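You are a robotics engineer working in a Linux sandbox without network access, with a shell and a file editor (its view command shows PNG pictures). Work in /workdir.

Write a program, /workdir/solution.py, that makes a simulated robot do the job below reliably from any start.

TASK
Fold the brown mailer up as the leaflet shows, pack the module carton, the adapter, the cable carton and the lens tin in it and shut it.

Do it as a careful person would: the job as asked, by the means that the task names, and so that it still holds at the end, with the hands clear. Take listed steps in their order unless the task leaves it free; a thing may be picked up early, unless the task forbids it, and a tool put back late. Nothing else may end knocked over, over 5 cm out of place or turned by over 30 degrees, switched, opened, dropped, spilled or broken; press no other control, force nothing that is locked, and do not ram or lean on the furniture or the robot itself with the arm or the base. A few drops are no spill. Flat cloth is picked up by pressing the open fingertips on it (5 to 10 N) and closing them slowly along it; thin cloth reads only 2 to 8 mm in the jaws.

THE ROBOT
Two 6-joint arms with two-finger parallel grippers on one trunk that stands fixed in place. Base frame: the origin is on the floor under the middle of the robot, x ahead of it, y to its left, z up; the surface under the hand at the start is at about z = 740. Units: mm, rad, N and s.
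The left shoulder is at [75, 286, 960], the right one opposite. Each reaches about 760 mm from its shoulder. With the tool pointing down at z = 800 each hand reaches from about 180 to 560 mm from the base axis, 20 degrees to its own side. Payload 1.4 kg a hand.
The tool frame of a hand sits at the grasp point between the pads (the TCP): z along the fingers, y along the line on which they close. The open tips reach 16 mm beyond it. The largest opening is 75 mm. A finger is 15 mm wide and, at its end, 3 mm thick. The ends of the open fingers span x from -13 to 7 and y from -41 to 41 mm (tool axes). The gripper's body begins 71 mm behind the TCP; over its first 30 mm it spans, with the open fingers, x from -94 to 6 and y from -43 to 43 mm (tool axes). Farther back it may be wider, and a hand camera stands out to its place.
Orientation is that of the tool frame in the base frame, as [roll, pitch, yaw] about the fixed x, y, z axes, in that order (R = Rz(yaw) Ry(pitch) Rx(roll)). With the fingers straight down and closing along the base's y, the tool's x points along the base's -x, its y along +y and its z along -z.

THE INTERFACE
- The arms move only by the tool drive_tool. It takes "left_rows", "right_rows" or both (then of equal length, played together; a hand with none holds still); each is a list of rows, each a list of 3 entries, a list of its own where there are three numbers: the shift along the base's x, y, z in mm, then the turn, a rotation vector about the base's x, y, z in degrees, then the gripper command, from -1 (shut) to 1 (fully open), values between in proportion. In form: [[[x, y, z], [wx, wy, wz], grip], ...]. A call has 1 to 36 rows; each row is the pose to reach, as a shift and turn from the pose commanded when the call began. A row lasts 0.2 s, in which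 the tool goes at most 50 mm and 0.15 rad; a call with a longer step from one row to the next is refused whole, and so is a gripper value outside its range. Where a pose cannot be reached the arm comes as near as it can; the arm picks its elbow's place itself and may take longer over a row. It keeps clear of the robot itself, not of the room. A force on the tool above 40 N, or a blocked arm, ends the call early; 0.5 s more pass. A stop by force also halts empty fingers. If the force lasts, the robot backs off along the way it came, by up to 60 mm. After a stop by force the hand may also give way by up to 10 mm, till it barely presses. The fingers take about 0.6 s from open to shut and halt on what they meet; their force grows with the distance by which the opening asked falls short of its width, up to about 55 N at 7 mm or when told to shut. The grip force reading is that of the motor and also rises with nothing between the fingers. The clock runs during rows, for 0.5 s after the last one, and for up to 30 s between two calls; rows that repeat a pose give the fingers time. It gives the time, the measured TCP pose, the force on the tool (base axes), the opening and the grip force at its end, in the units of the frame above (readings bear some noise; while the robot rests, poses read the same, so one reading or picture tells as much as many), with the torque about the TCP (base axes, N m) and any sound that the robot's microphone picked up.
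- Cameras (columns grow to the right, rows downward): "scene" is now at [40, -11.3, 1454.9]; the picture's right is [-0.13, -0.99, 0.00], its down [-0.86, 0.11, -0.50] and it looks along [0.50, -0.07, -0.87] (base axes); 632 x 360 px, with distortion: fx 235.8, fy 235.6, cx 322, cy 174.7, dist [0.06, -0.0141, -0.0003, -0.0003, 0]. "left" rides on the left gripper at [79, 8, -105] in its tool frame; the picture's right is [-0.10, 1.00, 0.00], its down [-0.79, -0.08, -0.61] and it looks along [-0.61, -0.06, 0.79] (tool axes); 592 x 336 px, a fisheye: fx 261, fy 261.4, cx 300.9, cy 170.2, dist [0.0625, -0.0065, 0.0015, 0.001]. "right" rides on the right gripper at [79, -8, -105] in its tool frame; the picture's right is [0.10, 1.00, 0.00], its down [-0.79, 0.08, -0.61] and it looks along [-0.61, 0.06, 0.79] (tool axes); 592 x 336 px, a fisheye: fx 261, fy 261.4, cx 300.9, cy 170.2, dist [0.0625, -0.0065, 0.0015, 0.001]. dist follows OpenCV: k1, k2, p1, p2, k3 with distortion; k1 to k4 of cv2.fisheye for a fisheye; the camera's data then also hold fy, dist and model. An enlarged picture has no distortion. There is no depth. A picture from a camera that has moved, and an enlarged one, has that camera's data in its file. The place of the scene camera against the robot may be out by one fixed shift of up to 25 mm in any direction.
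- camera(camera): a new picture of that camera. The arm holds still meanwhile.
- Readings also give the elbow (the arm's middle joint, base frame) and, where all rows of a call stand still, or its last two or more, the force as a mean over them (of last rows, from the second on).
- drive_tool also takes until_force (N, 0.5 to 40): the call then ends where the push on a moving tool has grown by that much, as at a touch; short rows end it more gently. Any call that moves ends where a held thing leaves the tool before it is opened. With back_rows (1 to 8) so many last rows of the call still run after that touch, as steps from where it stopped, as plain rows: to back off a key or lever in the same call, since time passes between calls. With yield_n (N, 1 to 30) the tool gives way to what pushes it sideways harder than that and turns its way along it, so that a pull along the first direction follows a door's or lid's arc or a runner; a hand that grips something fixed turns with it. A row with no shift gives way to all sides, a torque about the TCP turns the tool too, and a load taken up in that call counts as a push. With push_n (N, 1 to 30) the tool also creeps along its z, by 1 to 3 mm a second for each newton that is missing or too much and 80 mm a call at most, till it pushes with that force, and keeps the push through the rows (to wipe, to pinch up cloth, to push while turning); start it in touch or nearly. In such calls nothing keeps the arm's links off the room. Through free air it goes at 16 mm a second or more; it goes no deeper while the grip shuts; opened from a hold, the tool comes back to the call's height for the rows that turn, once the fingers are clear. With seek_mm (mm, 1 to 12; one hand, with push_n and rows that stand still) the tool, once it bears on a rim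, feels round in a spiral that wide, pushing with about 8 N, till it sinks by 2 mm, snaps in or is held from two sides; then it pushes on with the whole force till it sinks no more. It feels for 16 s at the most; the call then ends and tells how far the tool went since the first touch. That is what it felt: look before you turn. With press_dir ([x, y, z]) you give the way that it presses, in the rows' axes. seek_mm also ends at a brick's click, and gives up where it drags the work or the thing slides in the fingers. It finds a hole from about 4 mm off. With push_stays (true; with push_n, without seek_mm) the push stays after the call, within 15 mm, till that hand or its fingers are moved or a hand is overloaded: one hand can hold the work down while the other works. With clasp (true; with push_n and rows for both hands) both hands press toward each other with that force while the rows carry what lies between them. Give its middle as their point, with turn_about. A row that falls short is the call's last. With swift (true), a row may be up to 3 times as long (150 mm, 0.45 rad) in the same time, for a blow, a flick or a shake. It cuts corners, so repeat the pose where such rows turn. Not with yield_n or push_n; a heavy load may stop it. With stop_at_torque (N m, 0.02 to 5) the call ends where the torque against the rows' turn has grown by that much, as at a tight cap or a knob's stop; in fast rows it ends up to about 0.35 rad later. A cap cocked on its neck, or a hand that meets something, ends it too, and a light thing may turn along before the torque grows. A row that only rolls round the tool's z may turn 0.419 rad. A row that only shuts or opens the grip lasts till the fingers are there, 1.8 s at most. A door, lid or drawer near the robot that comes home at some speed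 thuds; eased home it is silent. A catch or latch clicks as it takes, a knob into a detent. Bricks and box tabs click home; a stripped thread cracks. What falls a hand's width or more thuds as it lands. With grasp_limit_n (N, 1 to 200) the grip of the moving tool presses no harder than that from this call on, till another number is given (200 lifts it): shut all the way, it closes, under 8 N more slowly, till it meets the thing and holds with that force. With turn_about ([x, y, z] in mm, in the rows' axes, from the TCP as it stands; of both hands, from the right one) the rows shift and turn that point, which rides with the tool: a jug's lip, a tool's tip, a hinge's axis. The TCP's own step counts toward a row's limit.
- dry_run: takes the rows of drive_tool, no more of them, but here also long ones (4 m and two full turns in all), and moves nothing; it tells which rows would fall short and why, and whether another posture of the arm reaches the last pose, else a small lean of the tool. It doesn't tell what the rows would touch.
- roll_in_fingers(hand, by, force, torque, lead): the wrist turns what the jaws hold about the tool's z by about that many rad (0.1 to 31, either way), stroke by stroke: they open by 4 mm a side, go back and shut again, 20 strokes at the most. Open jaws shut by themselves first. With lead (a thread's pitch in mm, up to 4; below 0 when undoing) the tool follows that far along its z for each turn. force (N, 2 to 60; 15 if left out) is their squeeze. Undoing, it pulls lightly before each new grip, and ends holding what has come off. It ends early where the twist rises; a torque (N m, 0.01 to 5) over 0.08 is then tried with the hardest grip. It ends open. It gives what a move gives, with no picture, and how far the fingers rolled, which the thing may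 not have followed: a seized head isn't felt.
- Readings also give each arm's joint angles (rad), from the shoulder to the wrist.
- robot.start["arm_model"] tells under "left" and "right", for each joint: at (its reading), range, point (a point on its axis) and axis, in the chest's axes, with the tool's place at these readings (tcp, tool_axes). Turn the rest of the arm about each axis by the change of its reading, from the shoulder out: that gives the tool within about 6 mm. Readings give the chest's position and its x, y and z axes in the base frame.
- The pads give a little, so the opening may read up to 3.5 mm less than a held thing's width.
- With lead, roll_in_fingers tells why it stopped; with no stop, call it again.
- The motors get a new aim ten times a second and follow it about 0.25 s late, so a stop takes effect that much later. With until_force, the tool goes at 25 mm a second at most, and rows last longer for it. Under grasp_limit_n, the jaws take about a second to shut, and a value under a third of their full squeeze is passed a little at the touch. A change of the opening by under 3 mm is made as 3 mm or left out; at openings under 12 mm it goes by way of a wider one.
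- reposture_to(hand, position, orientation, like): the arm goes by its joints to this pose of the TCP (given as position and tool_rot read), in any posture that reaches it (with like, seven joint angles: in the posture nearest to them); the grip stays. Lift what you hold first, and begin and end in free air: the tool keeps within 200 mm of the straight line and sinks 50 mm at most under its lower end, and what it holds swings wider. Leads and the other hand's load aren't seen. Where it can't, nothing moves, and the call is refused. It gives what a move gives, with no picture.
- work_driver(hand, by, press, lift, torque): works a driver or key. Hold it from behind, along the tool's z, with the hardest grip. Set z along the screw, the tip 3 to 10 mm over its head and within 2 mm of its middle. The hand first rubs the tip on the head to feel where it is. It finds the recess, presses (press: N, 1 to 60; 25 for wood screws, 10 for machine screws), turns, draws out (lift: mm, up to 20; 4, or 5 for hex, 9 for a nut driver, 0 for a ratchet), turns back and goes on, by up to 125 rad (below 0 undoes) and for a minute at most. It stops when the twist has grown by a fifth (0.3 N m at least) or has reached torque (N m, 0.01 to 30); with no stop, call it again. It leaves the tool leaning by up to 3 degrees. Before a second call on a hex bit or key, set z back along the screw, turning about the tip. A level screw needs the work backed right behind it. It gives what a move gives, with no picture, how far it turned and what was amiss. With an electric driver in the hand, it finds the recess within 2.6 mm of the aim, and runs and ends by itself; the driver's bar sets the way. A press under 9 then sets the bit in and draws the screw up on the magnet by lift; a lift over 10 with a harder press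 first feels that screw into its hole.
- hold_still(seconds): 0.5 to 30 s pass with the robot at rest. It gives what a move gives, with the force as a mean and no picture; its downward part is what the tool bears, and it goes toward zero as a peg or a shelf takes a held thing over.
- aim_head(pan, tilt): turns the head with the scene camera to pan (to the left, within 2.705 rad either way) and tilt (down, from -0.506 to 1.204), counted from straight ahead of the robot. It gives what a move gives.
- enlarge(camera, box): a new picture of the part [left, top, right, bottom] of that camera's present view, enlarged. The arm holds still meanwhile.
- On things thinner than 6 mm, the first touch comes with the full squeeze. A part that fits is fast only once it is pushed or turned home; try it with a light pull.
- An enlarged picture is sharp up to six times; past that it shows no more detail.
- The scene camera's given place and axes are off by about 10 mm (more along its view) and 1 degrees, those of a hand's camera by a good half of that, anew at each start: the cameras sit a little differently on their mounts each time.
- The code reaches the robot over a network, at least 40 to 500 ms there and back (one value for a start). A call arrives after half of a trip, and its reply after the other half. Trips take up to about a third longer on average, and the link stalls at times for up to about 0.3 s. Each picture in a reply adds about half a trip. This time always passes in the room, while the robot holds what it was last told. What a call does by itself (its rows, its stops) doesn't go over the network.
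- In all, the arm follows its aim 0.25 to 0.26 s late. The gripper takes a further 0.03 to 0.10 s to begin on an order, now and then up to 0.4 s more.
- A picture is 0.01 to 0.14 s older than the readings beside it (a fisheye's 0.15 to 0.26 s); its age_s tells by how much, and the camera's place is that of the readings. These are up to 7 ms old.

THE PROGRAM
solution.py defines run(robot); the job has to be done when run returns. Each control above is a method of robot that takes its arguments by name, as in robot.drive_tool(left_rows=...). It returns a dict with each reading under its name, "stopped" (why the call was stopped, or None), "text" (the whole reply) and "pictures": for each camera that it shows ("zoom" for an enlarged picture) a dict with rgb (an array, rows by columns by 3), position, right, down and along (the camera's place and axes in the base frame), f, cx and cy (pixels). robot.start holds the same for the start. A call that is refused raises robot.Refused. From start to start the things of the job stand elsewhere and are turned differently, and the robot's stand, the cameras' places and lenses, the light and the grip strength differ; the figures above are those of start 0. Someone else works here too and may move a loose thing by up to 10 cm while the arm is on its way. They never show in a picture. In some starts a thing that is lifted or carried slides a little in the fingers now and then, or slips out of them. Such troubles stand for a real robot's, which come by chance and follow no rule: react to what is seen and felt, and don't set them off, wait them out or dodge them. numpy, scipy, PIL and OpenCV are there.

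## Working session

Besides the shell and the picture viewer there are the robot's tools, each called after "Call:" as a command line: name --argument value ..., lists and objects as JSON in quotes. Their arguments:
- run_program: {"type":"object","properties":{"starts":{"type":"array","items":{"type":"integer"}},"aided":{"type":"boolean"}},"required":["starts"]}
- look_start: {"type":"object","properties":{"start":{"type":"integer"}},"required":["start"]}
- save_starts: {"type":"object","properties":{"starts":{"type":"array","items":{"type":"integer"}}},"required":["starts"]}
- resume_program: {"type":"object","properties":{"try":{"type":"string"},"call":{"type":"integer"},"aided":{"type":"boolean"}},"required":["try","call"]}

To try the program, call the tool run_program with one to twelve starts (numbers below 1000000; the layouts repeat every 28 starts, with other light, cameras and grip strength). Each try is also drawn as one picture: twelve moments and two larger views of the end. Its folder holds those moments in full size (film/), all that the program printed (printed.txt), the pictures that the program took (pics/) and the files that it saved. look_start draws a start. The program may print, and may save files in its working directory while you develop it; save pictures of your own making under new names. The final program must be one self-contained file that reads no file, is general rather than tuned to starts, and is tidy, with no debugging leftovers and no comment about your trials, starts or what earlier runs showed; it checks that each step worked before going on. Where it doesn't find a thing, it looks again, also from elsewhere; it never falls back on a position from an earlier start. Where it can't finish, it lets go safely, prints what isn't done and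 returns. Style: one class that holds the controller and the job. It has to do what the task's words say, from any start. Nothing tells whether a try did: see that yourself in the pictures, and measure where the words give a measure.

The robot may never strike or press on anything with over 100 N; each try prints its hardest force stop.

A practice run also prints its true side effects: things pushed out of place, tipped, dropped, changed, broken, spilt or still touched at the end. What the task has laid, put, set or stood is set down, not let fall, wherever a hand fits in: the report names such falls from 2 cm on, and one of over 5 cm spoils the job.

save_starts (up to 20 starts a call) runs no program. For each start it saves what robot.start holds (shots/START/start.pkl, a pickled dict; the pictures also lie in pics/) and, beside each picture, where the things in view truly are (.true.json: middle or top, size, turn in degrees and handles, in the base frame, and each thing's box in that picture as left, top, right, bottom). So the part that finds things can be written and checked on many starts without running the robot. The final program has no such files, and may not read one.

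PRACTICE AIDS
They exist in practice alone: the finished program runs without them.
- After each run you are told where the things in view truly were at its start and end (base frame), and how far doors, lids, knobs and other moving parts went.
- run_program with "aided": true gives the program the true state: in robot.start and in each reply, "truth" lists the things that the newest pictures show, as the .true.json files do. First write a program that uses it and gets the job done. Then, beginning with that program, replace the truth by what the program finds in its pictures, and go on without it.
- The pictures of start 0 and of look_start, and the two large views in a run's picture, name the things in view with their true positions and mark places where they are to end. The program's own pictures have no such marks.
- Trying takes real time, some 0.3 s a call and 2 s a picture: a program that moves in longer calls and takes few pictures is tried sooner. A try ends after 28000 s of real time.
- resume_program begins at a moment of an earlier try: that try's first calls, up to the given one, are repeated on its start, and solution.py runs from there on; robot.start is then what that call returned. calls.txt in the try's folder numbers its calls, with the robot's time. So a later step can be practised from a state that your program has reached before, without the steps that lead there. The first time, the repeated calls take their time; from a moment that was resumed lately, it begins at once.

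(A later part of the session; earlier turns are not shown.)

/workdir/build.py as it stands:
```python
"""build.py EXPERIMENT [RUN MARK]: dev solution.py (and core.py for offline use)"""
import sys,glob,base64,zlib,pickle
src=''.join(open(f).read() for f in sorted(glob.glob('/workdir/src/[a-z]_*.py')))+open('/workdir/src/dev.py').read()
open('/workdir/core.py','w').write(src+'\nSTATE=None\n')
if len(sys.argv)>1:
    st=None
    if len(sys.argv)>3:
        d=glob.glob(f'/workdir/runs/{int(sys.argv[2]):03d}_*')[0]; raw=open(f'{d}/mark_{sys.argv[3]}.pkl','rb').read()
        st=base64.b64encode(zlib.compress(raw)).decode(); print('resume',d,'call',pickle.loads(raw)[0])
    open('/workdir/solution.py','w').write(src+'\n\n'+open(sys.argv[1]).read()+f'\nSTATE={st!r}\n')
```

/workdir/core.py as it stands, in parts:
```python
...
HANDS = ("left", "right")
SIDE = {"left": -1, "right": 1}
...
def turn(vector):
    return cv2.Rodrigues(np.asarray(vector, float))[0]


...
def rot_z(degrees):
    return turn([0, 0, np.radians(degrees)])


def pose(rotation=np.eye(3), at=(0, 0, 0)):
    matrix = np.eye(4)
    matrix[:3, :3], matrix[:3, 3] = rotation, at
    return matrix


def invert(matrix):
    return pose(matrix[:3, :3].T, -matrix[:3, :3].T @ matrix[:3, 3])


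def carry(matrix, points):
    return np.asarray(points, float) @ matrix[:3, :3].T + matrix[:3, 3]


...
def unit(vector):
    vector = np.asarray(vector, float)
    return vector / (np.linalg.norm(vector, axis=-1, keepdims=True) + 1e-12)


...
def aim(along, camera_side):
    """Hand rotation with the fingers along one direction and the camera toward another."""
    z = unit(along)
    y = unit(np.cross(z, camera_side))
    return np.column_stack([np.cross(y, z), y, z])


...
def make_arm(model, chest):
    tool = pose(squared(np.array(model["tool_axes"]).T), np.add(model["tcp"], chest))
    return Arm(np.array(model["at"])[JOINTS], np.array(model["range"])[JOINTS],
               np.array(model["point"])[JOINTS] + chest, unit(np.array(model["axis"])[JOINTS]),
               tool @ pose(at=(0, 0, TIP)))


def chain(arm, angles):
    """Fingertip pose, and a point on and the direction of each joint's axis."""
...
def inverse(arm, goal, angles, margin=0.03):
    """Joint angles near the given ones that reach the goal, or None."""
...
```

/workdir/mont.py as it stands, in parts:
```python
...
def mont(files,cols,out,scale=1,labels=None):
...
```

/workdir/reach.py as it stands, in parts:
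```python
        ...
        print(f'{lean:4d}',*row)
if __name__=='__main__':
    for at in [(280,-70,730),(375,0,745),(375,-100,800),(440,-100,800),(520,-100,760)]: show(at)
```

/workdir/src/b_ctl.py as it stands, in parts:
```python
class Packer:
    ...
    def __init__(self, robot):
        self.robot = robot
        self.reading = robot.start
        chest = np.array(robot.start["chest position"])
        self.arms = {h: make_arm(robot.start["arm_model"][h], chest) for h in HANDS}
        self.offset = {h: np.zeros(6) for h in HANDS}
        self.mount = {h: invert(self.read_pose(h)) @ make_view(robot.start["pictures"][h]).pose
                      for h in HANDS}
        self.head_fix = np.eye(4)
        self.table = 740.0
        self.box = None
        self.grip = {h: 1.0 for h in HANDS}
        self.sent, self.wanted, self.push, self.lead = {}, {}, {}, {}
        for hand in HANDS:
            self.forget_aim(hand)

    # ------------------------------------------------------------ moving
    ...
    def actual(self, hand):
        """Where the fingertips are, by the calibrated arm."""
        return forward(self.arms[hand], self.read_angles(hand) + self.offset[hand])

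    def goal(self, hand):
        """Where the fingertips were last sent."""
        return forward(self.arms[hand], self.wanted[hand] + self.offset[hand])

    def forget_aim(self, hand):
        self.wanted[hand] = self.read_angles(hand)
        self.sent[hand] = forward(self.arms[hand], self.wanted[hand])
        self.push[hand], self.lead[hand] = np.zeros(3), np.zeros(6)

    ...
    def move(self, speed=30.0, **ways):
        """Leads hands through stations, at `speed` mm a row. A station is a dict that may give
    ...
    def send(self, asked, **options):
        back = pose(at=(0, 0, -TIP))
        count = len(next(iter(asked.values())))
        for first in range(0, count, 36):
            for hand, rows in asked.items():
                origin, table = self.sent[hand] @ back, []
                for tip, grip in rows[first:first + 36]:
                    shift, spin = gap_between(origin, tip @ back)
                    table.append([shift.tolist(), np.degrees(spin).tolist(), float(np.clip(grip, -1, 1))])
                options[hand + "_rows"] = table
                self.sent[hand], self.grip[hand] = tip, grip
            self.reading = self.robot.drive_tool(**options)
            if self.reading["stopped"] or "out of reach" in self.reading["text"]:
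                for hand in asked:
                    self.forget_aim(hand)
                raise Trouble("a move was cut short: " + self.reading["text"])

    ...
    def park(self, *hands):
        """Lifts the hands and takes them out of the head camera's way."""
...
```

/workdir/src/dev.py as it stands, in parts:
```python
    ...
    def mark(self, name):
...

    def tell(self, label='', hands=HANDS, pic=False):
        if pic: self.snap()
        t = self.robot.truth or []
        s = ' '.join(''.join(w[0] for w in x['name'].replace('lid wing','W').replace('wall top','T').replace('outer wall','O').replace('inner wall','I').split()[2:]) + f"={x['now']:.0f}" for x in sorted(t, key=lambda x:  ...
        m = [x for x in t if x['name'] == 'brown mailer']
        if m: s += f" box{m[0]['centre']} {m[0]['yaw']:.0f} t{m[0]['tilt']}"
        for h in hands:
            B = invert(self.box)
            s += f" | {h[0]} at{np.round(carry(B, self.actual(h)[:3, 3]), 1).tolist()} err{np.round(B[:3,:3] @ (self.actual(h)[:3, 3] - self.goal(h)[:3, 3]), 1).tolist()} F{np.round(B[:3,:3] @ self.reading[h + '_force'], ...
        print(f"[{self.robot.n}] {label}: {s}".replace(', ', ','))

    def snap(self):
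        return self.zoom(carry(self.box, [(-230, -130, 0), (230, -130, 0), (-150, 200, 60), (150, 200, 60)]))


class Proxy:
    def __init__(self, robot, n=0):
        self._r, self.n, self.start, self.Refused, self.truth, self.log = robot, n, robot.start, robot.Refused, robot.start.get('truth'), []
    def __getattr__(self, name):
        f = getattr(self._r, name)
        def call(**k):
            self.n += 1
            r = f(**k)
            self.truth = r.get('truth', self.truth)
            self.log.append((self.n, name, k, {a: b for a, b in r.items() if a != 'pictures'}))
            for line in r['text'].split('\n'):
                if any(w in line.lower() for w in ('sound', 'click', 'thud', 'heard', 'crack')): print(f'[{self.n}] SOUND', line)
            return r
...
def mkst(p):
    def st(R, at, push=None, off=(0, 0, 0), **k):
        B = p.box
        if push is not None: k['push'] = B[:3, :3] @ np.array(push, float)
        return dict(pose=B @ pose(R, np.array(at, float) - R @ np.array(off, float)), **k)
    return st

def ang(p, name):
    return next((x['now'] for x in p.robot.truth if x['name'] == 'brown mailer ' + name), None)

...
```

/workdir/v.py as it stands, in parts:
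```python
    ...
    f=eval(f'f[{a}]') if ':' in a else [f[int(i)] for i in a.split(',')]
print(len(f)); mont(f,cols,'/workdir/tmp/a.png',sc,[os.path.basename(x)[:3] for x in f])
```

```bash
cd /workdir && tail -c 1500 runs/011_start4/printed.txt; echo; tail -c 1200 runs/013_start4/printed.txt; grep -rl "sample box" runs shots | head; cat model.py | head -80; python3 - <<'E'
import json,glob
j=json.load(open(sorted(glob.glob('/workdir/shots/4/**/*scene*.true.json',recursive=True)+glob.glob('/workdir/pics/**/*scene*.true.json',recursive=True))[0]))
for x in j[:30]: print({k:v for k,v in x.items() if k!='box'})
E
```

```text
[38] down: lbe=0 lI=-0 lW=0 lO=0 lT=-0 rbe=0 rI=-0 rW=0 rO=0 rT=-0 box[459.0,-10.0,742.0] -95 t0 | l at[-184.8,65.7,-0.9] err[0.2,-0.3,1.1] F[-1.6,-5.5,3.4] | r at[186.0,66.3,-0.8] err[1.0,0.3,1.2] F[2.7,-4.7,3.3]
[39] dragged: lbe=0 lI=0 lW=0 lO=-0 lT=-0 rbe=0 rI=0 rW=0 rO=0 rT=-0 box[370.0,-11.0,742.0] -90 t0 | l at[-183.6,62.2,0.2] err[1.4,7.2,2.2] F[1.6,3.3,-0.9] | r at[185.5,59.2,0.1] err[0.5,4.2,2.1] F[-0.5,2.0,-0.6]
[42] box True [379.32, -11.92, 741.5] -90.39
MARK edge call 42 clock 76.8
Traceback (most recent call last):
  File "solution.py", line 580, in run
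    experiment(p)
    ~~~~~~~~~~^^^
  File "solution.py", line 614, in experiment
    p.move(left=[st(RL,(-70,25,50),grip=-1),st(RL,(-70,25,12))],right=[st(RR,(80,-150,50),grip=-1),st(RR,(80,-150,-15))])
    ~~~~~~^^^^^^^^^^^^^^^^^^^^^^^^^^^^^^^^^^^^^^^^^^^^^^^^^^^^^^^^^^^^^^^^^^^^^^^^^^^^^^^^^^^^^^^^^^^^^^^^^^^^^^^^^^^^^^^
  File "solution.py", line 365, in move
    rows = self.plan(ways, speed)
  File "solution.py", line 346, in plan
    raise Trouble(f"the {hand} hand cannot reach {np.round(end[:3, 3])}")
<run_path>.Trouble: the right hand cannot reach [229. -91. 791.]

real time 15 cpu 1


    self.send(asked)
    ~~~~~~~~~^^^^^^^
  File "solution.py", line 386, in send
    raise Trouble("a move was cut short: " + self.reading["text"])
<run_path>.Trouble: a move was cut short: clock: 80.7
left_position: [371.0, 111.3, 824.2]
left_tool_rot: [-3.044, 0.381, 2.22]
left_force: [1.1, 0.3, 0.4]
left_moment: [0.04, 0.09, 0.02]
left_finger_gap: 0.0
left_gripper_force: 39.9
left_joint angles: [0.482, 0.384, 0.0, 2.014, 0.436, 1.323, -0.422]
left_elbow: [166.1, 244.9, 1204.9]
right_position: [234.8, -139.0, 839.8]
right_tool_rot: [-2.354, -0.016, -1.841]
right_force: [0.2, -2.4, 5.2]
right_moment: [0.14, 0.33, -0.03]
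right_finger_gap: 0.0
right_gripper_force: 39.7
right_joint angles: [1.269, 0.22, 0.0, 2.428, 0.478, 2.358, -0.044]
right_elbow: [82.9, -225.9, 1218.1]
right hand out of reach, approached as far as the arm can: row 14 (row 14: the arm would meet the robot's body; short by 20.0 mm and 0.087 rad)
left joints allow a turn about the tool's z of: [1.571, -2.618]
right joints allow a turn about the tool's z of: [0.873, 0.0]
chest position: [0.1, 0.0, 960.3]
chest axes: [[1.0, 0.0, 0.0], [0.0, 1.0, 0.0], [0.0, 0.0, 1.0]]
head pan, tilt: [-0.002, 1.0]

real time 2 cpu 0
from lib import *
HALF=[(0,-102.8),(5.5,-104.3),(9.5,-108.3),(11,-113.8),(95,-113.8),(95,-112.2),(121.6,-110.3),(146.3,-96.3),(146.3,-63),(142.8,-59.3),(142.8,-58),(156.2,-58),(156.2,-53.8),(218,-50.8),(218,-41),(220.8,-38.5),(220.8,-21),(218,-18.5),(218,18.5),(220.8,21),(220.8,38.5),(218,41),(218,50.8),(156.2,53.8),(156.2,58),(142.8,58),(142.8,59.3),(146.3,63),(146.3,96.5),(121.6,110.6),(95,112.5),(95,114.7),(87.3,114.7),(87.3,117.3),(94.8,118.4),(102.8,122.2),(110.6,128.2),(120.2,138.6),(127.4,148.8),(135.6,163.4),(135.6,200.6),(87.3,217.8),(87.3,224.2),(82.3,224.2),(82.3,254),(80.6,263),(76,270),(69.6,274.4),(61,276.2)]
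OUT=np.array(HALF+[(-u,v) for u,v in HALF[:0:-1]],float)
def samples(poly,step=5,minlen=7):
    P=[];D=[]
    for a,b in zip(poly,np.roll(poly,-1,0)):
        L=np.linalg.norm(b-a)
        if L<minlen: continue
        n=max(1,int((L-3)/step))
        for k in range(n): P.append(a+(b-a)*(1.5+(L-3)*(k+.5)/n)/L); D.append((b-a)/L)
    return np.array(P),np.array(D)
def flat_edges():
    P,D=samples(OUT); return np.c_[P,0*P[:,0]+1.5],np.c_[D,0*D[:,0]],np.c_[D[:,1],-D[:,0],0*D[:,0]]
def find_edges(cam,M,P,D,N,reach):
    """M: model->camera. returns idx, target pixel, pixel normal"""
    Q=ap(M,P); p=cam.pix(Q); t=cam.pix(ap(M,P+D))-p; o=cam.pix(ap(M,P+N))-p
    n=np.c_[t[:,1],-t[:,0]]; n/=np.linalg.norm(n,axis=1)[:,None]+1e-9; n*=np.sign((n*o).sum(1))[:,None]
    s=np.arange(-reach-4,reach+4.01,0.5); xy=(p[:,None]+n[:,None]*s[None,:,None]).astype(np.float32)
    im=cv2.GaussianBlur(cam.rgb.astype(np.float32),(0,0),0.7)
    v=cv2.remap(im,xy[...,0],xy[...,1],cv2.INTER_LINEAR,borderValue=0)
    ch=(v[...,0]-v[...,1])/(v.sum(-1)+30); br=v.sum(-1)
    g=(v[:,6:-10,0]-v[:,10:-6,0])/(v[:,6:-10,0]+20)
    ok=(ch[:,2:-14]>0.02)&(ch[:,16:]<-0.03)&(br[:,16:]>90)&(br[:,2:-14]>120)
    g2=np.where(ok,g,0); k=g2.argmax(1); i=np.arange(len(P))
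    good=(g2[i,k]>0.05)&(k>0)&(k<g.shape[1]-1)&(Q[:,2]>10); k=np.clip(k,1,g.shape[1]-2)
    G=v[:,6:-10,0]-v[:,10:-6,0]
    a,b,c=G[i,k-1],G[i,k],G[i,k+1]; off=np.clip(0.5*(a-c)/np.minimum(a-2*b+c,-1e-6),-1,1)
    d=s[8:-8][k]+0.5*off
    return i[good],(p+n*d[:,None])[good],n[good]
def dT(x): return T(rv(x[3:6]),x[:3])
def fit_cam(cam,B,reaches=(30,20,12,6,3,3),Tc=None):
    P,D,N=flat_edges(); Tc=cam.T.copy() if Tc is None else Tc
    for reach in reaches:
        i,tp,n=find_edges(cam,inv(Tc)@B,P,D,N,reach)
        def f(x): return np.r_[((cam.pix(ap(inv(Tc@dT(x))@B,P[i]))-tp)*n).sum(1),x[:3]*0.05,x[3:]*10]
        r=least_squares(f,np.zeros(6),loss='cauchy',f_scale=max(0.5,reach/6),x_scale=[1,1,1,.01,.01,.01]); Tc=Tc@dT(r.x)
    e=r.fun[:-6]
    return Tc,(np.abs(e)<1).sum(),np.median(np.abs(e)),(P[i],tp,n)Traceback (most recent call last):
  File "<stdin>", line 3, in <module>
KeyError: slice(None, 30, None)
```

```bash
cd /workdir && ls runs/012_start4/film runs/010_start4/film runs/014_start22/film; cat runs/012_start4/printed.txt | cut -c1-400 | head -30; cat mont.py; python3 - <<'E'
import pickle,numpy as np
d=pickle.load(open('/workdir/shots/4/start.pkl','rb'))
print(d['arm_model']['right'])
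print(d['text'][:1500])
E
```

```text
runs/010_start4/film:
00_44s.png
01_50s.png
02_57s.png
03_65s.png
04_70s.png
05_76s.png
06_82s.png
07_87s.png
08_93s.png
09_99s.png
10_107s.png
11_108s.png

runs/012_start4/film:
00_60s.png
01_60s.png
02_66s.png
03_66s.png
04_66s.png
05_72s.png
06_72s.png
07_77s.png
08_77s.png
09_77s.png
10_77s.png
11_77s.png

runs/014_start22/film:
00_0s.png
01_4s.png
02_9s.png
03_18s.png
04_23s.png
05_28s.png
06_28s.png
07_33s.png
08_42s.png
09_52s.png
10_58s.png
11_61s.png
Traceback (most recent call last):
  File "solution.py", line 580, in run
    experiment(p)
    ~~~~~~~~~~^^^
  File "solution.py", line 607, in experiment
    p.move(left=[st(RL,(-70,25,50),grip=-1),st(RL,(-70,25,12))],right=[st(RR,(80,-150,50),grip=-1),st(RR,(80,-150,-15))])
    ~~~~~~^^^^^^^^^^^^^^^^^^^^^^^^^^^^^^^^^^^^^^^^^^^^^^^^^^^^^^^^^^^^^^^^^^^^^^^^^^^^^^^^^^^^^^^^^^^^^^^^^^^^^^^^^^^^^^^
  File "solution.py", line 365, in move
    rows = self.plan(ways, speed)
  File "solution.py", line 346, in plan
    raise Trouble(f"the {hand} hand cannot reach {np.round(end[:3, 3])}")
<run_path>.Trouble: the right hand cannot reach [229. -91. 791.]

real time 0 cpu 0
import cv2, numpy as np, sys
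def mont(files,cols,out,scale=1,labels=None):
    ims=[cv2.imread(f) if isinstance(f,str) else f for f in files]
    h=max(i.shape[0] for i in ims); w=max(i.shape[1] for i in ims)
    rows=(len(ims)+cols-1)//cols
    M=np.zeros((rows*h,cols*w,3),np.uint8)
    for k,i in enumerate(ims):
        i=i.copy()
        if labels: cv2.putText(i,str(labels[k]),(5,20),0,0.7,(0,255,255),2)
        M[(k//cols)*h:(k//cols)*h+i.shape[0],(k%cols)*w:(k%cols)*w+i.shape[1]]=i
    if scale!=1: M=cv2.resize(M,None,fx=scale,fy=scale,interpolation=cv2.INTER_AREA if scale<1 else cv2.INTER_CUBIC)
    cv2.imwrite(out,M)
{'at': [-0.57823, 0.09163, 0.0, 1.84377, 1.1973, 1.58144, -0.57456], 'range': [[-2.58309, 3.01942], [-1.53589, 2.05949], [0.0, 0.0], [0.03491, 3.05433], [-1.53589, 1.53589], [0.03491, 3.10669], [-2.05949, 2.05949]], 'point': [[60.0, -300.0, -40.9], [76.8, -310.9, 0.0], [76.8, -310.9, 0.0], [97.0, -324.1, 262.9], [306.6, -460.9, 231.6], [340.2, -482.9, 158.0], [307.2, -461.8, 122.3]], 'axis': [[0.0, 0.0, 1.0], [0.5465, 0.8375, 0.0], [0.0, 0.0, 0.0], [0.5465, 0.8375, 0.0], [0.5465, 0.8375, 0.0], [-0.8374, 0.5465, -0.009], [0.0017, -0.0138, -0.9999]], 'slides': [False, False, False, False, False, False, False], 'tcp': [263.4, -463.4, -8.8], 'tool_axes': [[-1.0, 0.0036, -0.0017], [0.0036, 0.9999, -0.0138], [0.0017, -0.0138, -0.9999]]}
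clock: 0.0
left_position: [350.4, 180.9, 951.4]
left_tool_rot: [3.136, -0.002, 3.14]
left_force: [-0.7, 1.9, -0.2]
left_moment: [0.0, -0.03, -0.02]
left_finger_gap: 75.0
left_gripper_force: 0.0
left_joint angles: [0.344, 0.325, 0.0, 1.56, 1.262, 1.576, 0.342]
left_elbow: [158.1, 265.1, 1210.0]
right_position: [263.5, -463.4, 951.1]
right_tool_rot: [-3.128, 0.002, 3.138]
right_force: [-0.3, -0.2, 0.2]
right_moment: [0.0, -0.01, -0.02]
right_finger_gap: 75.0
right_gripper_force: 0.0
right_joint angles: [-0.578, 0.091, 0.0, 1.843, 1.197, 1.581, -0.574]
right_elbow: [97.0, -324.1, 1223.0]
chest position: [0.1, 0.0, 960.3]
chest axes: [[1.0, 0.0, 0.0], [0.0, 1.0, 0.0], [0.0, 0.0, 1.0]]
head pan, tilt: [-0.077, 0.991]
```

View /workdir/runs/010_start4/film.png

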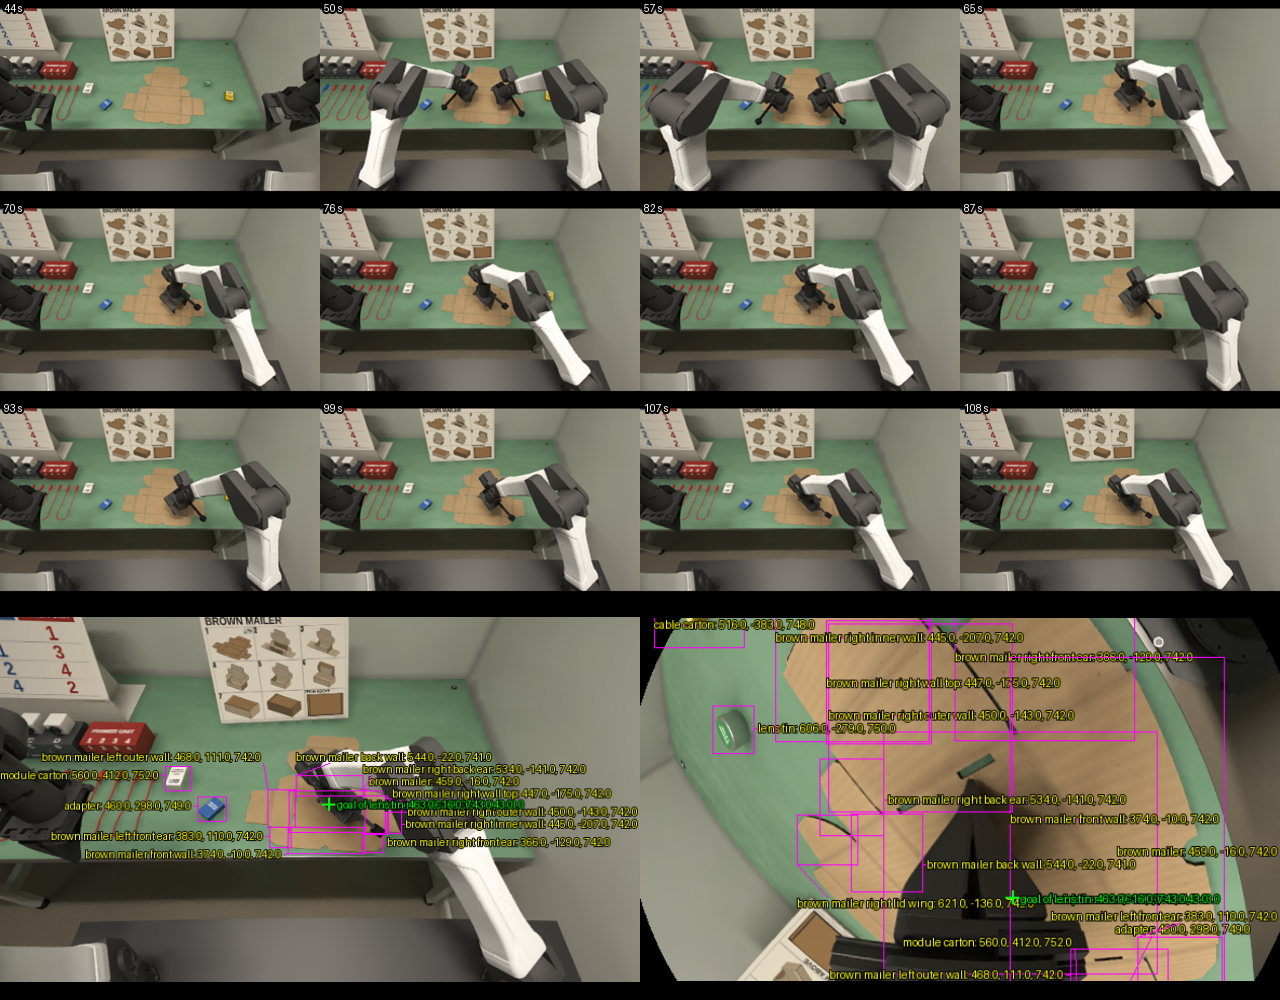

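```bash
cd /workdir && cat > g3.py <<'E'
"""offline geometry: hands, arms, card; clearances and pictures"""
from core import *
from scipy.spatial import ConvexHull, cKDTree
import pickle
np.set_printoptions(precision=2,suppress=True,linewidth=200)
_d=pickle.load(open('/workdir/shots/4/start.pkl','rb'))
ARM={h:make_arm(_d['arm_model'][h],np.array(_d['chest position'])) for h in HANDS}
SEC=[(16,-6,6,3),(4,-16,6,4.5),(-5,-24,6,6),(-16,-34,6,9),(-25,-44,6,12),(-36,-56,6,16),(-46,-75,6,20),(-52,-94,6,21),(-66,-94,6,22)]
def boxv(x,y,z): return np.array([(a,b,c) for a in x for b in y for c in z],float)
def cyl(a,b,r,n=12):
    a,b=np.array(a,float),np.array(b,float); z=unit(b-a); x=unit(np.cross(z,[0.3,0.5,0.81])); y=np.cross(z,x); t=np.arange(n)*2*np.pi/n
    ring=r*(np.outer(np.cos(t),x)+np.outer(np.sin(t),y)); return np.r_[a+ring,b+ring]
def surf(V,step):
    out=[V]
    for s in ConvexHull(V).simplices:
        T=V[s]; e=[np.linalg.norm(T[(i+1)%3]-T[(i+2)%3]) for i in range(3)]; k=int(np.argmin(e)); a,b,c=T[k],T[(k+1)%3],T[(k+2)%3]
        for t in np.linspace(0,1,int(max(e)/step)+2)[1:]:
            p,q=a+(b-a)*t,a+(c-a)*t; out.append(np.linspace(p,q,int(np.linalg.norm(p-q)/step)+2))
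    P=np.vstack(out); return P[np.unique(np.round(P/(0.6*step)),axis=0,return_index=True)[1]] if step>2 else P[np.unique(np.round(P/0.9),axis=0,return_index=True)[1]]
FING=[np.r_[boxv(a[1:3],(0,a[3]),(a[0]-16,)),boxv(b[1:3],(0,b[3]),(b[0]-16,))] for a,b in zip(SEC,SEC[1:])]
FP=np.vstack([surf(V,1.5 if i<1 else 2.5 if i<4 else 4) for i,V in enumerate(FING)])
def body(h):
    s=-SIDE[h]
    return [boxv((-94,6),(-43,43),(-82,-111)),cyl((-44,0,-111),(-44,0,-175),30),boxv((75,97),(8*s-12,8*s+12),(-122,-146)),cyl((0,0,-135),(80,8*s,-138),6,6)]
BP={h:np.vstack([surf(V,5) for V in body(h)]) for h in HANDS}
def half(grip): return (grip+1)/2*38
def hand_pieces(h,G,grip):
    P=[(V+(0,half(grip),0))*(1,s,1) for V in FING for s in(1,-1)]+body(h)
    return [carry(G,V) for V in P]
def hand_points(h,G,grip):
    return carry(G,np.r_[FP+(0,half(grip),0),(FP+(0,half(grip),0))*(1,-1,1),BP[h]])
def arm_caps(h,q,arm=None):
    tip,P,A=chain(arm or ARM[h],q)
    c=carry(tip,(-44,0,-183))
    return [(P[1],P[2],38),(P[2],P[3],30),(P[3]-A[3]*15,P[3]+A[3]*15,32),(P[3],P[4],28),(P[4]+A[4]*-5,c+(c-P[4])*0.3,30)]
def arm_points(h,q,arm=None):
    out=[]
    for a,b,r in arm_caps(h,q,arm):
        n=int(np.linalg.norm(b-a)/10)+2; ring=cyl(a,b,r,16)[:16]-a
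        out+=[(np.linspace(a,b,n)[:,None]+ring).reshape(-1,3)]
    return np.vstack(out)
# ---- card
def mir(P,s): return np.array(P,float)*(s,1)
def sym(P): P=np.array(P,float); return np.r_[P,P[::-1]*(-1,1)]
PAN={'floor':(None,None,None,sym([(96.7,-55),(96.7,55)])),
 'F':('floor',(0,-56.5),(-1,0),sym([(95,-57),(95,-113.8)])),
 'B':('floor',(0,56.5),(1,0),sym([(95,57),(95,114)])),
 'L':('B',(0,114.7),(1,0),sym([(87.3,115),(87.3,224)])),
 'K':('L',(0,224.2),(1,0),sym([(82.3,225),(82.3,254),(76,270),(61,276.2)]))}
for n,s in(('l',-1),('r',1)):
    ear=[(95.5,59.3),(142.8,59.3),(146.3,63),(146.3,96.4),(121.6,110.4),(95.5,112.3)]
    PAN[n+'fe']=('F',(95*s,0),(0,-s),mir(ear,s)*(1,-1)); PAN[n+'be']=('B',(95*s,0),(0,-s),mir(ear,s))
    PAN[n+'O']=('floor',(98.2*s,0),(0,-s),mir([(98.5,-58),(156.2,-58),(156.2,58),(98.5,58)],s))
    PAN[n+'T']=(n+'O',(156.2*s,0),(0,-s),mir([(156.2,-53.7),(163.1,-53.7),(163.1,53.7),(156.2,53.7)],s))
    PAN[n+'I']=(n+'T',(163.1*s,0),(0,-s),mir([(163.1,-53.6),(218,-50.8),(218,50.8),(163.1,53.6)],s))
    PAN[n+'W']=('L',(87.3*s,0),(0,-s),mir([(87.5,117.3),(102.8,122.2),(120.2,138.6),(135.6,163.4),(135.6,200.6),(87.5,217.8)],s))
def panel_poses(A):
    out={}
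    for n,(par,pt,ax,poly) in PAN.items():
        if par is None: out[n]=np.eye(4); continue
        R=turn(np.radians(A.get(n,0))*np.r_[ax,0.]); p=np.r_[pt,0.]; out[n]=out[par]@pose(R,p-R@p)
    return out
EQ={n:ConvexHull(v[3]).equations for n,v in PAN.items()}
def card_gaps(P,A,B=np.eye(4)):
    """signed distance of points to each panel"""
    out={}
    for n,M in panel_poses(A).items():
        Q=carry(invert(B@M),P); a=(Q[:,:2]@EQ[n][:,:2].T+EQ[n][:,2]).max(1); b=np.abs(Q[:,2])-1.5
        out[n]=np.where((a>0)&(b>0),np.hypot(a,b),np.maximum(a,b))
    return out
def card_pieces(A,B): return [carry(B@M,np.r_[np.c_[PAN[n][3],PAN[n][3][:,0]*0+1.5],np.c_[PAN[n][3],PAN[n][3][:,0]*0-1.5]]) for n,M in panel_poses(A).items()]
def ik(h,G,margin=0.08,arm=None):
    s=SIDE[h]
    for q0 in ([0.4*s,0.9,1.3,0.9,1.57,0.],[0.6*s,0.8,2.2,-0.5,1.57,0.]):
        q=inverse(arm or ARM[h],G,np.array(q0),margin)
        if q is not None: return q
def hands_gap(S,arms=ARM):
    P={h:np.r_[hand_points(h,G,g)[::3],arm_points(h,q,arms[h])] for h,(G,g,q) in S.items()}
    return cKDTree(P['left']).query(P['right'])[0].min()
def report(S,A,B,lim=6):
    """S: hand -> (pose, grip, q)"""
    s=''
    for h,(G,g,q) in S.items():
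        P=hand_points(h,G,g)
        if q is not None: P=np.r_[P,arm_points(h,q)]
        s+=f' {h[0]}:'+('' if q is not None else 'NOIK ')
        for n,d in card_gaps(P,A,B).items():
            if d.min()<lim: s+=f"{n}={d.min():.1f}(z{carry(invert(G),P[d.argmin()])[2]:.0f}) "
        if P[:,2].min()-B[2,3]+1.5<lim: s+=f'table={P[:,2].min()-B[2,3]+1.5:.1f} '
    if len(S)==2 and all(v[2] is not None for v in S.values()): s+=f' hands {hands_gap(S):.0f}'
    return s
def render(pieces,B,az,el,scale=1.0,size=(420,340),centre=(0,10,60)):
    """orthographic, z-buffered; az 0 looks from the robot"""
    f=np.array([np.sin(np.radians(-az))*np.cos(np.radians(el)),np.cos(np.radians(az))*np.cos(np.radians(el)),-np.sin(np.radians(el))])
    r=np.array([np.cos(np.radians(az)),np.sin(np.radians(az)),0]); R=np.array([r,np.cross(f,r),f])
    im=np.full((size[1],size[0],3),235,np.uint8); Z=np.full(im.shape[:2],1e9,np.float32)
    for V,col in pieces:
        Q=(carry(invert(B),V)-centre)@R.T*scale+(size[0]/2,size[1]/2,0); H=ConvexHull(Q,qhull_options='QJ')
        for s,e in zip(H.simplices,H.equations):
            if e[2]>-0.02: continue
            T=Q[s]; x0,y0=np.maximum(np.floor(T[:,:2].min(0)),0).astype(int); x1,y1=np.minimum(np.ceil(T[:,:2].max(0))+1,size).astype(int)
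            if x1<=x0 or y1<=y0: continue
            m=np.zeros((y1-y0,x1-x0),np.uint8); cv2.fillConvexPoly(m,np.int32((T[:,:2]-(x0,y0))*16),1,8,4)
            X,Y=np.meshgrid(np.arange(x0,x1),np.arange(y0,y1)); z=np.clip(-(e[0]*X+e[1]*Y+e[3])/e[2],T[:,2].min(),T[:,2].max())
            k=(m>0)&(z<Z[y0:y1,x0:x1]); Z[y0:y1,x0:x1][k]=z[k]; im[y0:y1,x0:x1][k]=np.clip(np.array(col)*(0.62+0.38*(e[:3]@unit([0.4,-0.6,-0.7]))),0,255)
    E=np.zeros(Z.shape,bool); E[1:]|=np.abs(np.diff(Z,axis=0))>6; E[:,1:]|=np.abs(np.diff(Z,axis=1))>6; im[E]//=3
    return im
def scene(S,A,B):
    P=[(V,(110,170,230)) for V in card_pieces(A,B)]
    for h,(G,g,q) in S.items():
        col=(230,140,110) if h=='left' else (120,200,120)
        P+=[(V,col) for V in hand_pieces(h,G,g)]
        if q is not None: P+=[(cyl(a,b,r,10),(215,215,215)) for a,b,r in arm_caps(h,q)[1:]]
    return P
def show(frames,views=((0,20),(90,0)),cols=None,scale=0.8,out='/workdir/tmp/a.png',**k):
    from mont import mont
    ims=[render(scene(S,A,B),B,*v,scale=scale,**k) for S,A,B in frames for v in views]
    mont(ims,cols or min(len(ims),4),out,1,[i//len(views) for i in range(len(ims))])
def BOX(x=440,y=0,yaw=-90): return pose(rot_z(yaw),(x,y,741.5))
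def hs(B,h,R,at,g=-1,off=(0,0,0)):
    G=B@pose(R,np.array(at,float)-R@np.array(off,float)); return (G,g,ik(h,G))
if __name__=='__main__':
    B=BOX(469,-13,-95); fr=[]
    for A,l,r in [({},(aim((0.2,0,-1),(-1,0,0)),(10,10,1.5),1),(aim((0,0.12,-1),(1,0,0)),(30,-126,25),-1)),
                  (dict(F=90,B=90,lfe=90,rfe=90,lbe=90,rbe=90,lO=90,lT=90,lI=90,rO=45,L=20,K=60,lW=80),(aim((0.3,0,-1),(0,-1,0)),(-30,0,1.5),-1),(aim((-0.4,0,-1),(0,-1,0)),(190,0,80),-1))]:
        S={'left':hs(B,'left',*l),'right':hs(B,'right',*r)}; print(report(S,A,B)); fr.append((S,A,B))
    show(fr)
E
python3 build.py && time python3 g3.py
```

```text
 l:floor=-1.2(z0) B=5.8(z-1) table=1.8  r: hands 4
 l:floor=-0.9(z0) B=-1.5(z-58) L=-1.5(z-82) K=-0.8(z-166) lW=-1.4(z-111) table=2.1  r:rI=3.8(z-1)  hands 200
real	0m0.882s
user	0m0.863s
sys	0m0.122s
```

View /workdir/tmp/a.png

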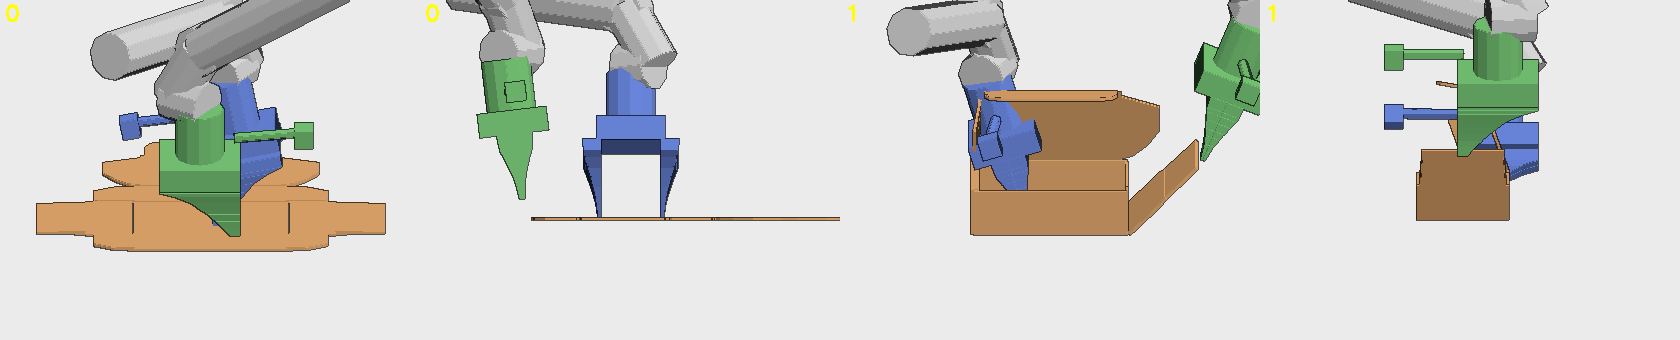

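```bash
cd /workdir && python3 - <<'E'
import re
s=open('src/b_ctl.py').read()
s=s.replace("""                for hand in asked:
                    self.forget_aim(hand)
                raise""","""                for hand in HANDS:
                    self.forget_aim(hand)
                raise""")
open('src/b_ctl.py','w').write(s)
E
cat > fake.py <<'E'
"""offline check of solution.py: a perfect robot that only follows its commands.
fake.py [v] [pic:i,j,k]  The experiment may call p.state(F=90,...) to tell the card's angles."""
import sys,runpy,pickle,base64,zlib,numpy as np,os
sys.path.insert(0,'/workdir'); import g3
os.chdir('/workdir/tmp')
g=runpy.run_path('/workdir/solution.py')
n,d=pickle.loads(zlib.decompress(base64.b64decode(g['STATE'])))
P=g['Packer']; p=P.__new__(P); p.__dict__.update(d); p.arms={h:g['Arm'](*a) for h,a in p.arms.items()}
class R:
    n=0; truth=[]; known={}
    def hold_still(s,**k): return p.reading
p.robot=R(); frames=[]; A={}
def S(): return {h:(p.goal(h),p.grip[h],p.wanted[h]+p.offset[h]) for h in g3.HANDS}
def send(asked,**k):
    for h,rows in asked.items():
        p.sent[h],p.grip[h]=rows[-1]
        q=np.zeros(7); q[g['JOINTS']]=p.wanted[h]; p.reading[h+'_joint angles']=q
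    frames.append((S(),dict(A),p.box.copy())); gap=g3.hands_gap(frames[-1][0])
    if 'v' in sys.argv or gap<25: print(len(frames)-1,*[f"{h[0]}{len(r)} {np.round(p.wanted[h],1)}" for h,r in asked.items()],g3.report(*frames[-1],lim=2))
p.send=send; p.tell=p.mark=p.snap=p.look=lambda *a,**k:None
p.state=lambda **k:A.update(k)
G=g['experiment'].__globals__; G['refit']=lambda p:p.park(); G['ang']=lambda p,n:float(A.get(n,0.))
try: g['experiment'](p); print('ok',len(frames))
finally:
    for a in sys.argv:
        if a.startswith('pic:'): g3.show([frames[int(i)] for i in a[4:].split(',')])
E
python3 - <<'E'
s=open('/workdir/src/dev.py').read()
a=s.index("    def tell("); b=s.index("    def snap(")
s=s[:a]+'''    def state(self, **k):
        pass

    def tell(self, label='', hands=HANDS, pic=False):
        if pic: self.snap()
        s = ' '.join(f"{k}={v:.0f}" for k, v in sorted(self.robot.fresh.items()) if abs(v) > 0.6)
        m = [x for x in self.robot.truth or [] if x['name'] == 'brown mailer']
        if m: s += f" box{m[0]['centre']} {m[0]['yaw']:.0f} t{m[0]['tilt']}"
        for h in hands:
            B = invert(self.box)
            s += f" | {h[0]} at{np.round(carry(B, self.actual(h)[:3, 3]), 1).tolist()} err{np.round(B[:3,:3] @ (self.actual(h)[:3, 3] - self.goal(h)[:3, 3]), 1).tolist()} F{np.round(B[:3,:3] @ self.reading[h + '_force']).astype(int).tolist()}"
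        print(f"[{self.robot.n}] {label}: {s}".replace(', ', ','))

'''+s[b:]
s=s.replace("""robot.start.get('truth'), []
""","""robot.start.get('truth'), []
        self.known, self.fresh = {}, {}
""")
s=s.replace("""            self.log.append(""","""            if 'truth' in r:
                self.fresh = {short(x['name']): x['now'] for x in r['truth'] if 'now' in x}; self.known.update(self.fresh)
            self.log.append(""")
s=s.replace("""    return next((x['now'] for x in p.robot.truth if x['name'] == 'brown mailer ' + name), None)""","""    return p.robot.fresh.get(name, float('nan'))

def short(name):
    name = name.replace('brown mailer ', '')
    for a, b in [('left ', 'l'), ('right ', 'r'), ('lid wing', 'W'), ('wall top', 'T'), ('outer wall', 'O'), ('inner wall', 'I'), ('front ear', 'fe'), ('back ear', 'be'), ('front wall', 'F'), ('back wall', 'B'), ('tuck flap', 'K'), ('lid', 'L')]:
        name = name.replace(a, b)
    return name""")
open('/workdir/src/dev.py','w').write(s)
E
cat > x.py <<'E'
def experiment(p):
    st=mkst(p)
    RL=aim((0.6,-0.1,-1),(-1,0,0)); RL=aim((0.6,0,-1),(-1,0,0))
    p.move(left=[st(RL,(10,10,50),grip=1),st(RL,(10,10,14))])
    p.move(speed=5,left=[st(RL,(10,10,4)),st(RL,(10,10,4),push=(0,0,-18))]); p.tell('hold',['left']); p.mark('hold')
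    def trial(name,R,grip,off,u,N,sp):
        try:
            p.move(right=[dict(pose=pose(at=(0,0,25))@p.goal('right'),push=(0,0,0)),st(R,(u,-126,25),off=off,grip=grip)])
            p.move(speed=4,right=[st(R,(u,-126,8),off=off),st(R,(u,-126,-2),push=(0,0,-1),off=off)])
            out=[]
            def rec():
                a=carry(invert(p.box)@p.actual('right'),off); out.append(f"({a[1]:.1f},{a[2]:.1f}):{ang(p,'F'):.1f}")
            rec()
            p.move(speed=3,right=[st(R,(u,-117,-2),off=off),st(R,(u,-117,-2),push=(0,N,-2),off=off)]); rec()
            for w in (3,7,12,18,24,30):
                p.move(speed=sp,right=[st(R,(u,-60-np.sqrt(57**2-w*w),w),push=(0,N,0),off=off)]); rec()
                if ang(p,'F')<1.5 and w>10: break
            print(name,' '.join(out))
            p.move(speed=8,right=[dict(push=(0,0,0)),st(R,(u,-130,25),off=off)]); p.tell(name,[])
            return ang(p,'F')>5
        except Trouble as e: print(name,str(e)[:100],str(e)[-400:])
    for N in (3.5,5,7,10):
        if trial(f'side N{N}',aim((-0.35,0.12,-1),(1,0,0)),-1,(6,0,0),26,N,4): break
    p.mark('end')
E
python3 build.py x.py 6 cal && python3 fake.py v pic:4 | head -14
```

```text
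resume /workdir/runs/006_start4 call 30
0 l20 [ 0.6  1.1  1.1  0.8  1.1 -1. ]  l: r: hands 332
1 l10 [ 0.6  1.1  1.1  0.8  1.1 -1. ]  l:floor=-0.6(z0)  r: hands 337
2 r16 [ 0.8  0.5  2.   0.3  1.4 -0.8]  l:floor=-0.6(z0)  r: hands 44
3 r8 [ 0.8  0.6  2.   0.2  1.4 -0.8]  l:floor=-0.6(z0)  r:table=-0.9  hands 45
4 r7 [ 0.8  0.6  2.   0.3  1.4 -0.8]  l:floor=-0.6(z0)  r:F=0.2(z-3) table=-0.9  hands 36
5 r3 [ 0.8  0.6  2.   0.3  1.4 -0.8]  l:floor=-0.6(z0)  r:F=1.9(z0)  hands 35
6 r2 [ 0.8  0.6  1.9  0.3  1.4 -0.8]  l:floor=-0.6(z0)  r: hands 35
7 r2 [ 0.8  0.6  1.9  0.3  1.4 -0.8]  l:floor=-0.6(z0)  r: hands 34
side N3.5 (-126.0,-2.0):0.0 (-117.0,-2.0):0.0 (-116.9,3.0):0.0 (-116.6,7.0):0.0 (-115.7,12.0):0.0
8 r4 [ 0.8  0.5  2.   0.3  1.4 -0.8]  l:floor=-0.6(z0)  r: hands 48
9 r2 [ 0.8  0.5  2.   0.3  1.4 -0.8]  l:floor=-0.6(z0)  r: hands 44
10 r8 [ 0.8  0.6  2.   0.2  1.4 -0.8]  l:floor=-0.6(z0)  r:table=-0.9  hands 45
11 r8 [ 0.8  0.6  2.   0.3  1.4 -0.8]  l:floor=-0.6(z0)  r:F=0.2(z-3) table=-0.9  hands 36
12 r3 [ 0.8  0.6  2.   0.3  1.4 -0.8]  l:floor=-0.6(z0)  r:F=1.9(z0)  hands 35
```

View /workdir/tmp/a.png

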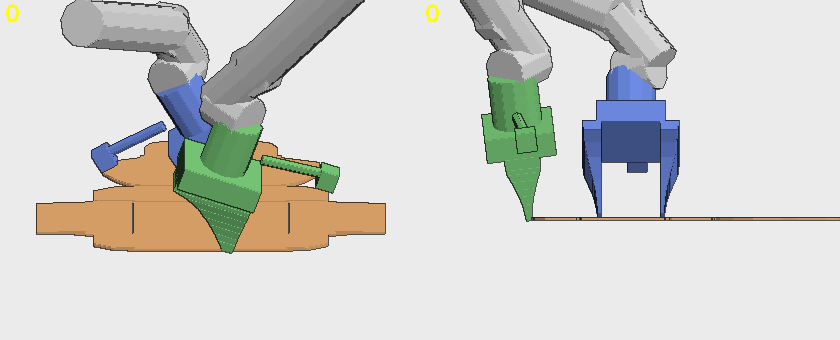

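Call:
resume_program --try "runs/006_start4" --call 30 --aided true

```text
start 4: the program ran to its end; ended at 88 s after 22 calls; force stops 0; side effects: sample box is still touched; picture: runs/015_start4/film.png
truly, at the start (base frame, mm): brown mailer middle [469.0, -13.0, 741.0], turned -95.0 degrees; module carton middle [560.0, 412.0, 752.0], turned -91.0 degrees; brown mailer inside top [473.0, -14.0, 743.0], turned -95.0 degrees; adapter middle [460.0, 298.0, 749.0], turned -128.0 degrees; cable carton middle [516.0, -383.0, 748.0], turned 75.0 degrees; lens tin middle [606.0, -279.0, 750.0], turned -121.0 degrees; brown mailer left front ear middle [395.0, 113.0, 741.0], turned to -0.0 degrees (shut 90.0, open 0.0); brown mailer left inner wall middle [486.0, 177.0, 741.0], turned to 0.0 degrees (shut 90.0, open 0.0); brown mailer left wall top middle [483.0, 146.0, 741.0], turned to 0.0 degrees (shut 90.0, open 0.0); brown mailer left outer wall middle [480.0, 114.0, 741.0], turned to -0.0 degrees (shut 90.0, open 0.0); brown mailer front wall middle [384.0, -6.0, 741.0], turned to 0.0 degrees (shut 90.0, open 0.0); brown mailer left back ear middle [563.0, 98.0, 741.0], turned to 0.0 degrees (shut 90.0, open 0.0); brown mailer back wall middle [554.0, -21.0, 741.0], turned to -0.0 degrees (shut 90.0, open 0.0); brown mailer right front ear middle [374.0, -125.0, 741.0], turned to -0.0 degrees (shut 90.0, open 0.0); brown mailer left lid wing middle [648.0, 79.0, 741.0], turned to 0.0 degrees (shut 90.0, open 0.0); brown mailer right inner wall middle [451.0, -204.0, 741.0], turned to 0.0 degrees (shut 90.0, open 0.0)
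truly, at the end (base frame, mm): brown mailer middle [469.0, -13.0, 741.0], turned -95.0 degrees; module carton middle [560.0, 412.0, 752.0], turned -91.0 degrees; brown mailer inside top [473.0, -14.0, 743.0], turned -95.0 degrees; adapter middle [460.0, 298.0, 749.0], turned -128.0 degrees; cable carton middle [516.0, -383.0, 748.0], turned 75.0 degrees; lens tin middle [606.0, -279.0, 750.0], turned -121.0 degrees; brown mailer front wall middle [384.0, -6.0, 741.0], turned to 0.0 degrees (shut 90.0, open 0.0); brown mailer back wall middle [554.0, -21.0, 742.0], turned to 0.0 degrees (shut 90.0, open 0.0); brown mailer right front ear middle [374.0, -125.0, 742.0], turned to 0.0 degrees (shut 90.0, open 0.0); brown mailer left outer wall middle [480.0, 114.0, 741.0], turned to 0.0 degrees (shut 90.0, open 0.0); brown mailer right outer wall middle [457.0, -140.0, 741.0], turned to 0.0 degrees (shut 90.0, open 0.0); brown mailer left back ear middle [563.0, 98.0, 742.0], turned to 0.0 degrees (shut 90.0, open 0.0); brown mailer left front ear middle [396.0, 113.0, 742.0], turned to 0.0 degrees (shut 90.0, open 0.0); brown mailer right back ear middle [542.0, -140.0, 742.0], turned to 0.0 degrees (shut 90.0, open 0.0); brown mailer left wall top middle [483.0, 146.0, 742.0], turned to -0.0 degrees (shut 90.0, open 0.0); brown mailer lid middle [638.0, -29.0, 742.0], turned to -0.0 degrees (shut 90.0, open 0.0)
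truly, parts that move: brown mailer left front ear turns from 90 (shut) to 0 (open) degrees: -0 at the start, -0 to -0 on the way, 0 at the end; brown mailer left inner wall turns from 90 (shut) to 0 (open) degrees: 0 at the start, 0 to 0 on the way, 0 at the end; brown mailer left wall top turns from 90 (shut) to 0 (open) degrees: 0 at the start, 0 to 0 on the way, -0 at the end; brown mailer left outer wall turns from 90 (shut) to 0 (open) degrees: -0 at the start, -0 to -0 on the way, 0 at the end; brown mailer front wall turns from 90 (shut) to 0 (open) degrees: 0 at the start, 0 to 1.6 on the way, 0 at the end; brown mailer left back ear turns from 90 (shut) to 0 (open) degrees: 0 at the start, 0 to 0 on the way, 0 at the end; brown mailer back wall turns from 90 (shut) to 0 (open) degrees: -0 at the start, -0 to -0 on the way, 0 at the end; brown mailer right front ear turns from 90 (shut) to 0 (open) degrees: -0 at the start, -0 to -0 on the way, 0 at the end
[32] hold:  box[469.0,-13.0,741.0] -95 t0 | l at[5.5,8.3,2.2] err[-4.5,-1.7,-1.8] F[-2,-5,19]
MARK hold call 32 clock 51.6
side N3.5 (-130.6,-0.8):0.0 (-113.7,-0.4):0.0 (-102.0,8.4):1.2 (-91.7,18.6):1.2 (-91.1,22.8):1.2
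[39] side N3.5: F=1 box[469.0,-13.0,741.0] -95 t0
side N5 (-128.2,-0.8):1.2 (-113.2,0.1):0.1 (-112.9,1.5):1.6 (-88.0,20.2):0.8 (-82.4,26.6):0.8
[46] side N5: F=1 box[469.0,-13.0,741.0] -95 t0
side N7 a move was cut short: clock: 82.2
left_position: [478.8, -5.6, 753.9]
left_tool_rot: [-3.084, 0.492, 1.95, 0.265, 1.447, -0.78]
right_elbow: [188.0, -179.0, 1172.9]
right hand out of reach, approached as far as the arm can: row 9 (row 9: the arm would meet the other arm; short by 9.0 mm and 0.035 rad)
right joints allow a turn about the tool's z of: [0.0, -1.222]
chest position: [-0.3, 0.0, 960.3]
chest axes: [[1.0, 0.0, 0.0005], [0.0, 1.0, 0.0], [-0.0005, 0.0, 1.0]]
head pan, tilt: [-0.002, 1.0]
side N10 a move was cut short: clock: 87.5
left_position: [478.7, -5.6, 754.0]
left_tool_rot: [-3.084, 0.492, 64, 1.503, -0.817]
right_elbow: [191.9, -180.1, 1171.0]
right hand out of reach, approached as far as the arm can: row 6 (row 6: the arm would meet the other arm; short by 11.0 mm and 0.035 rad)
right joints allow a turn about the tool's z of: [0.0, -1.222]
chest position: [-0.2, 0.0, 960.3]
chest axes: [[1.0, 0.0, 0.0004], [0.0, 1.0, -0.0001], [-0.0004, 0.0001, 1.0]]
head pan, tilt: [-0.002, 1.0]
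MARK end call 52 clock 87.5
real time 42 cpu 1
```

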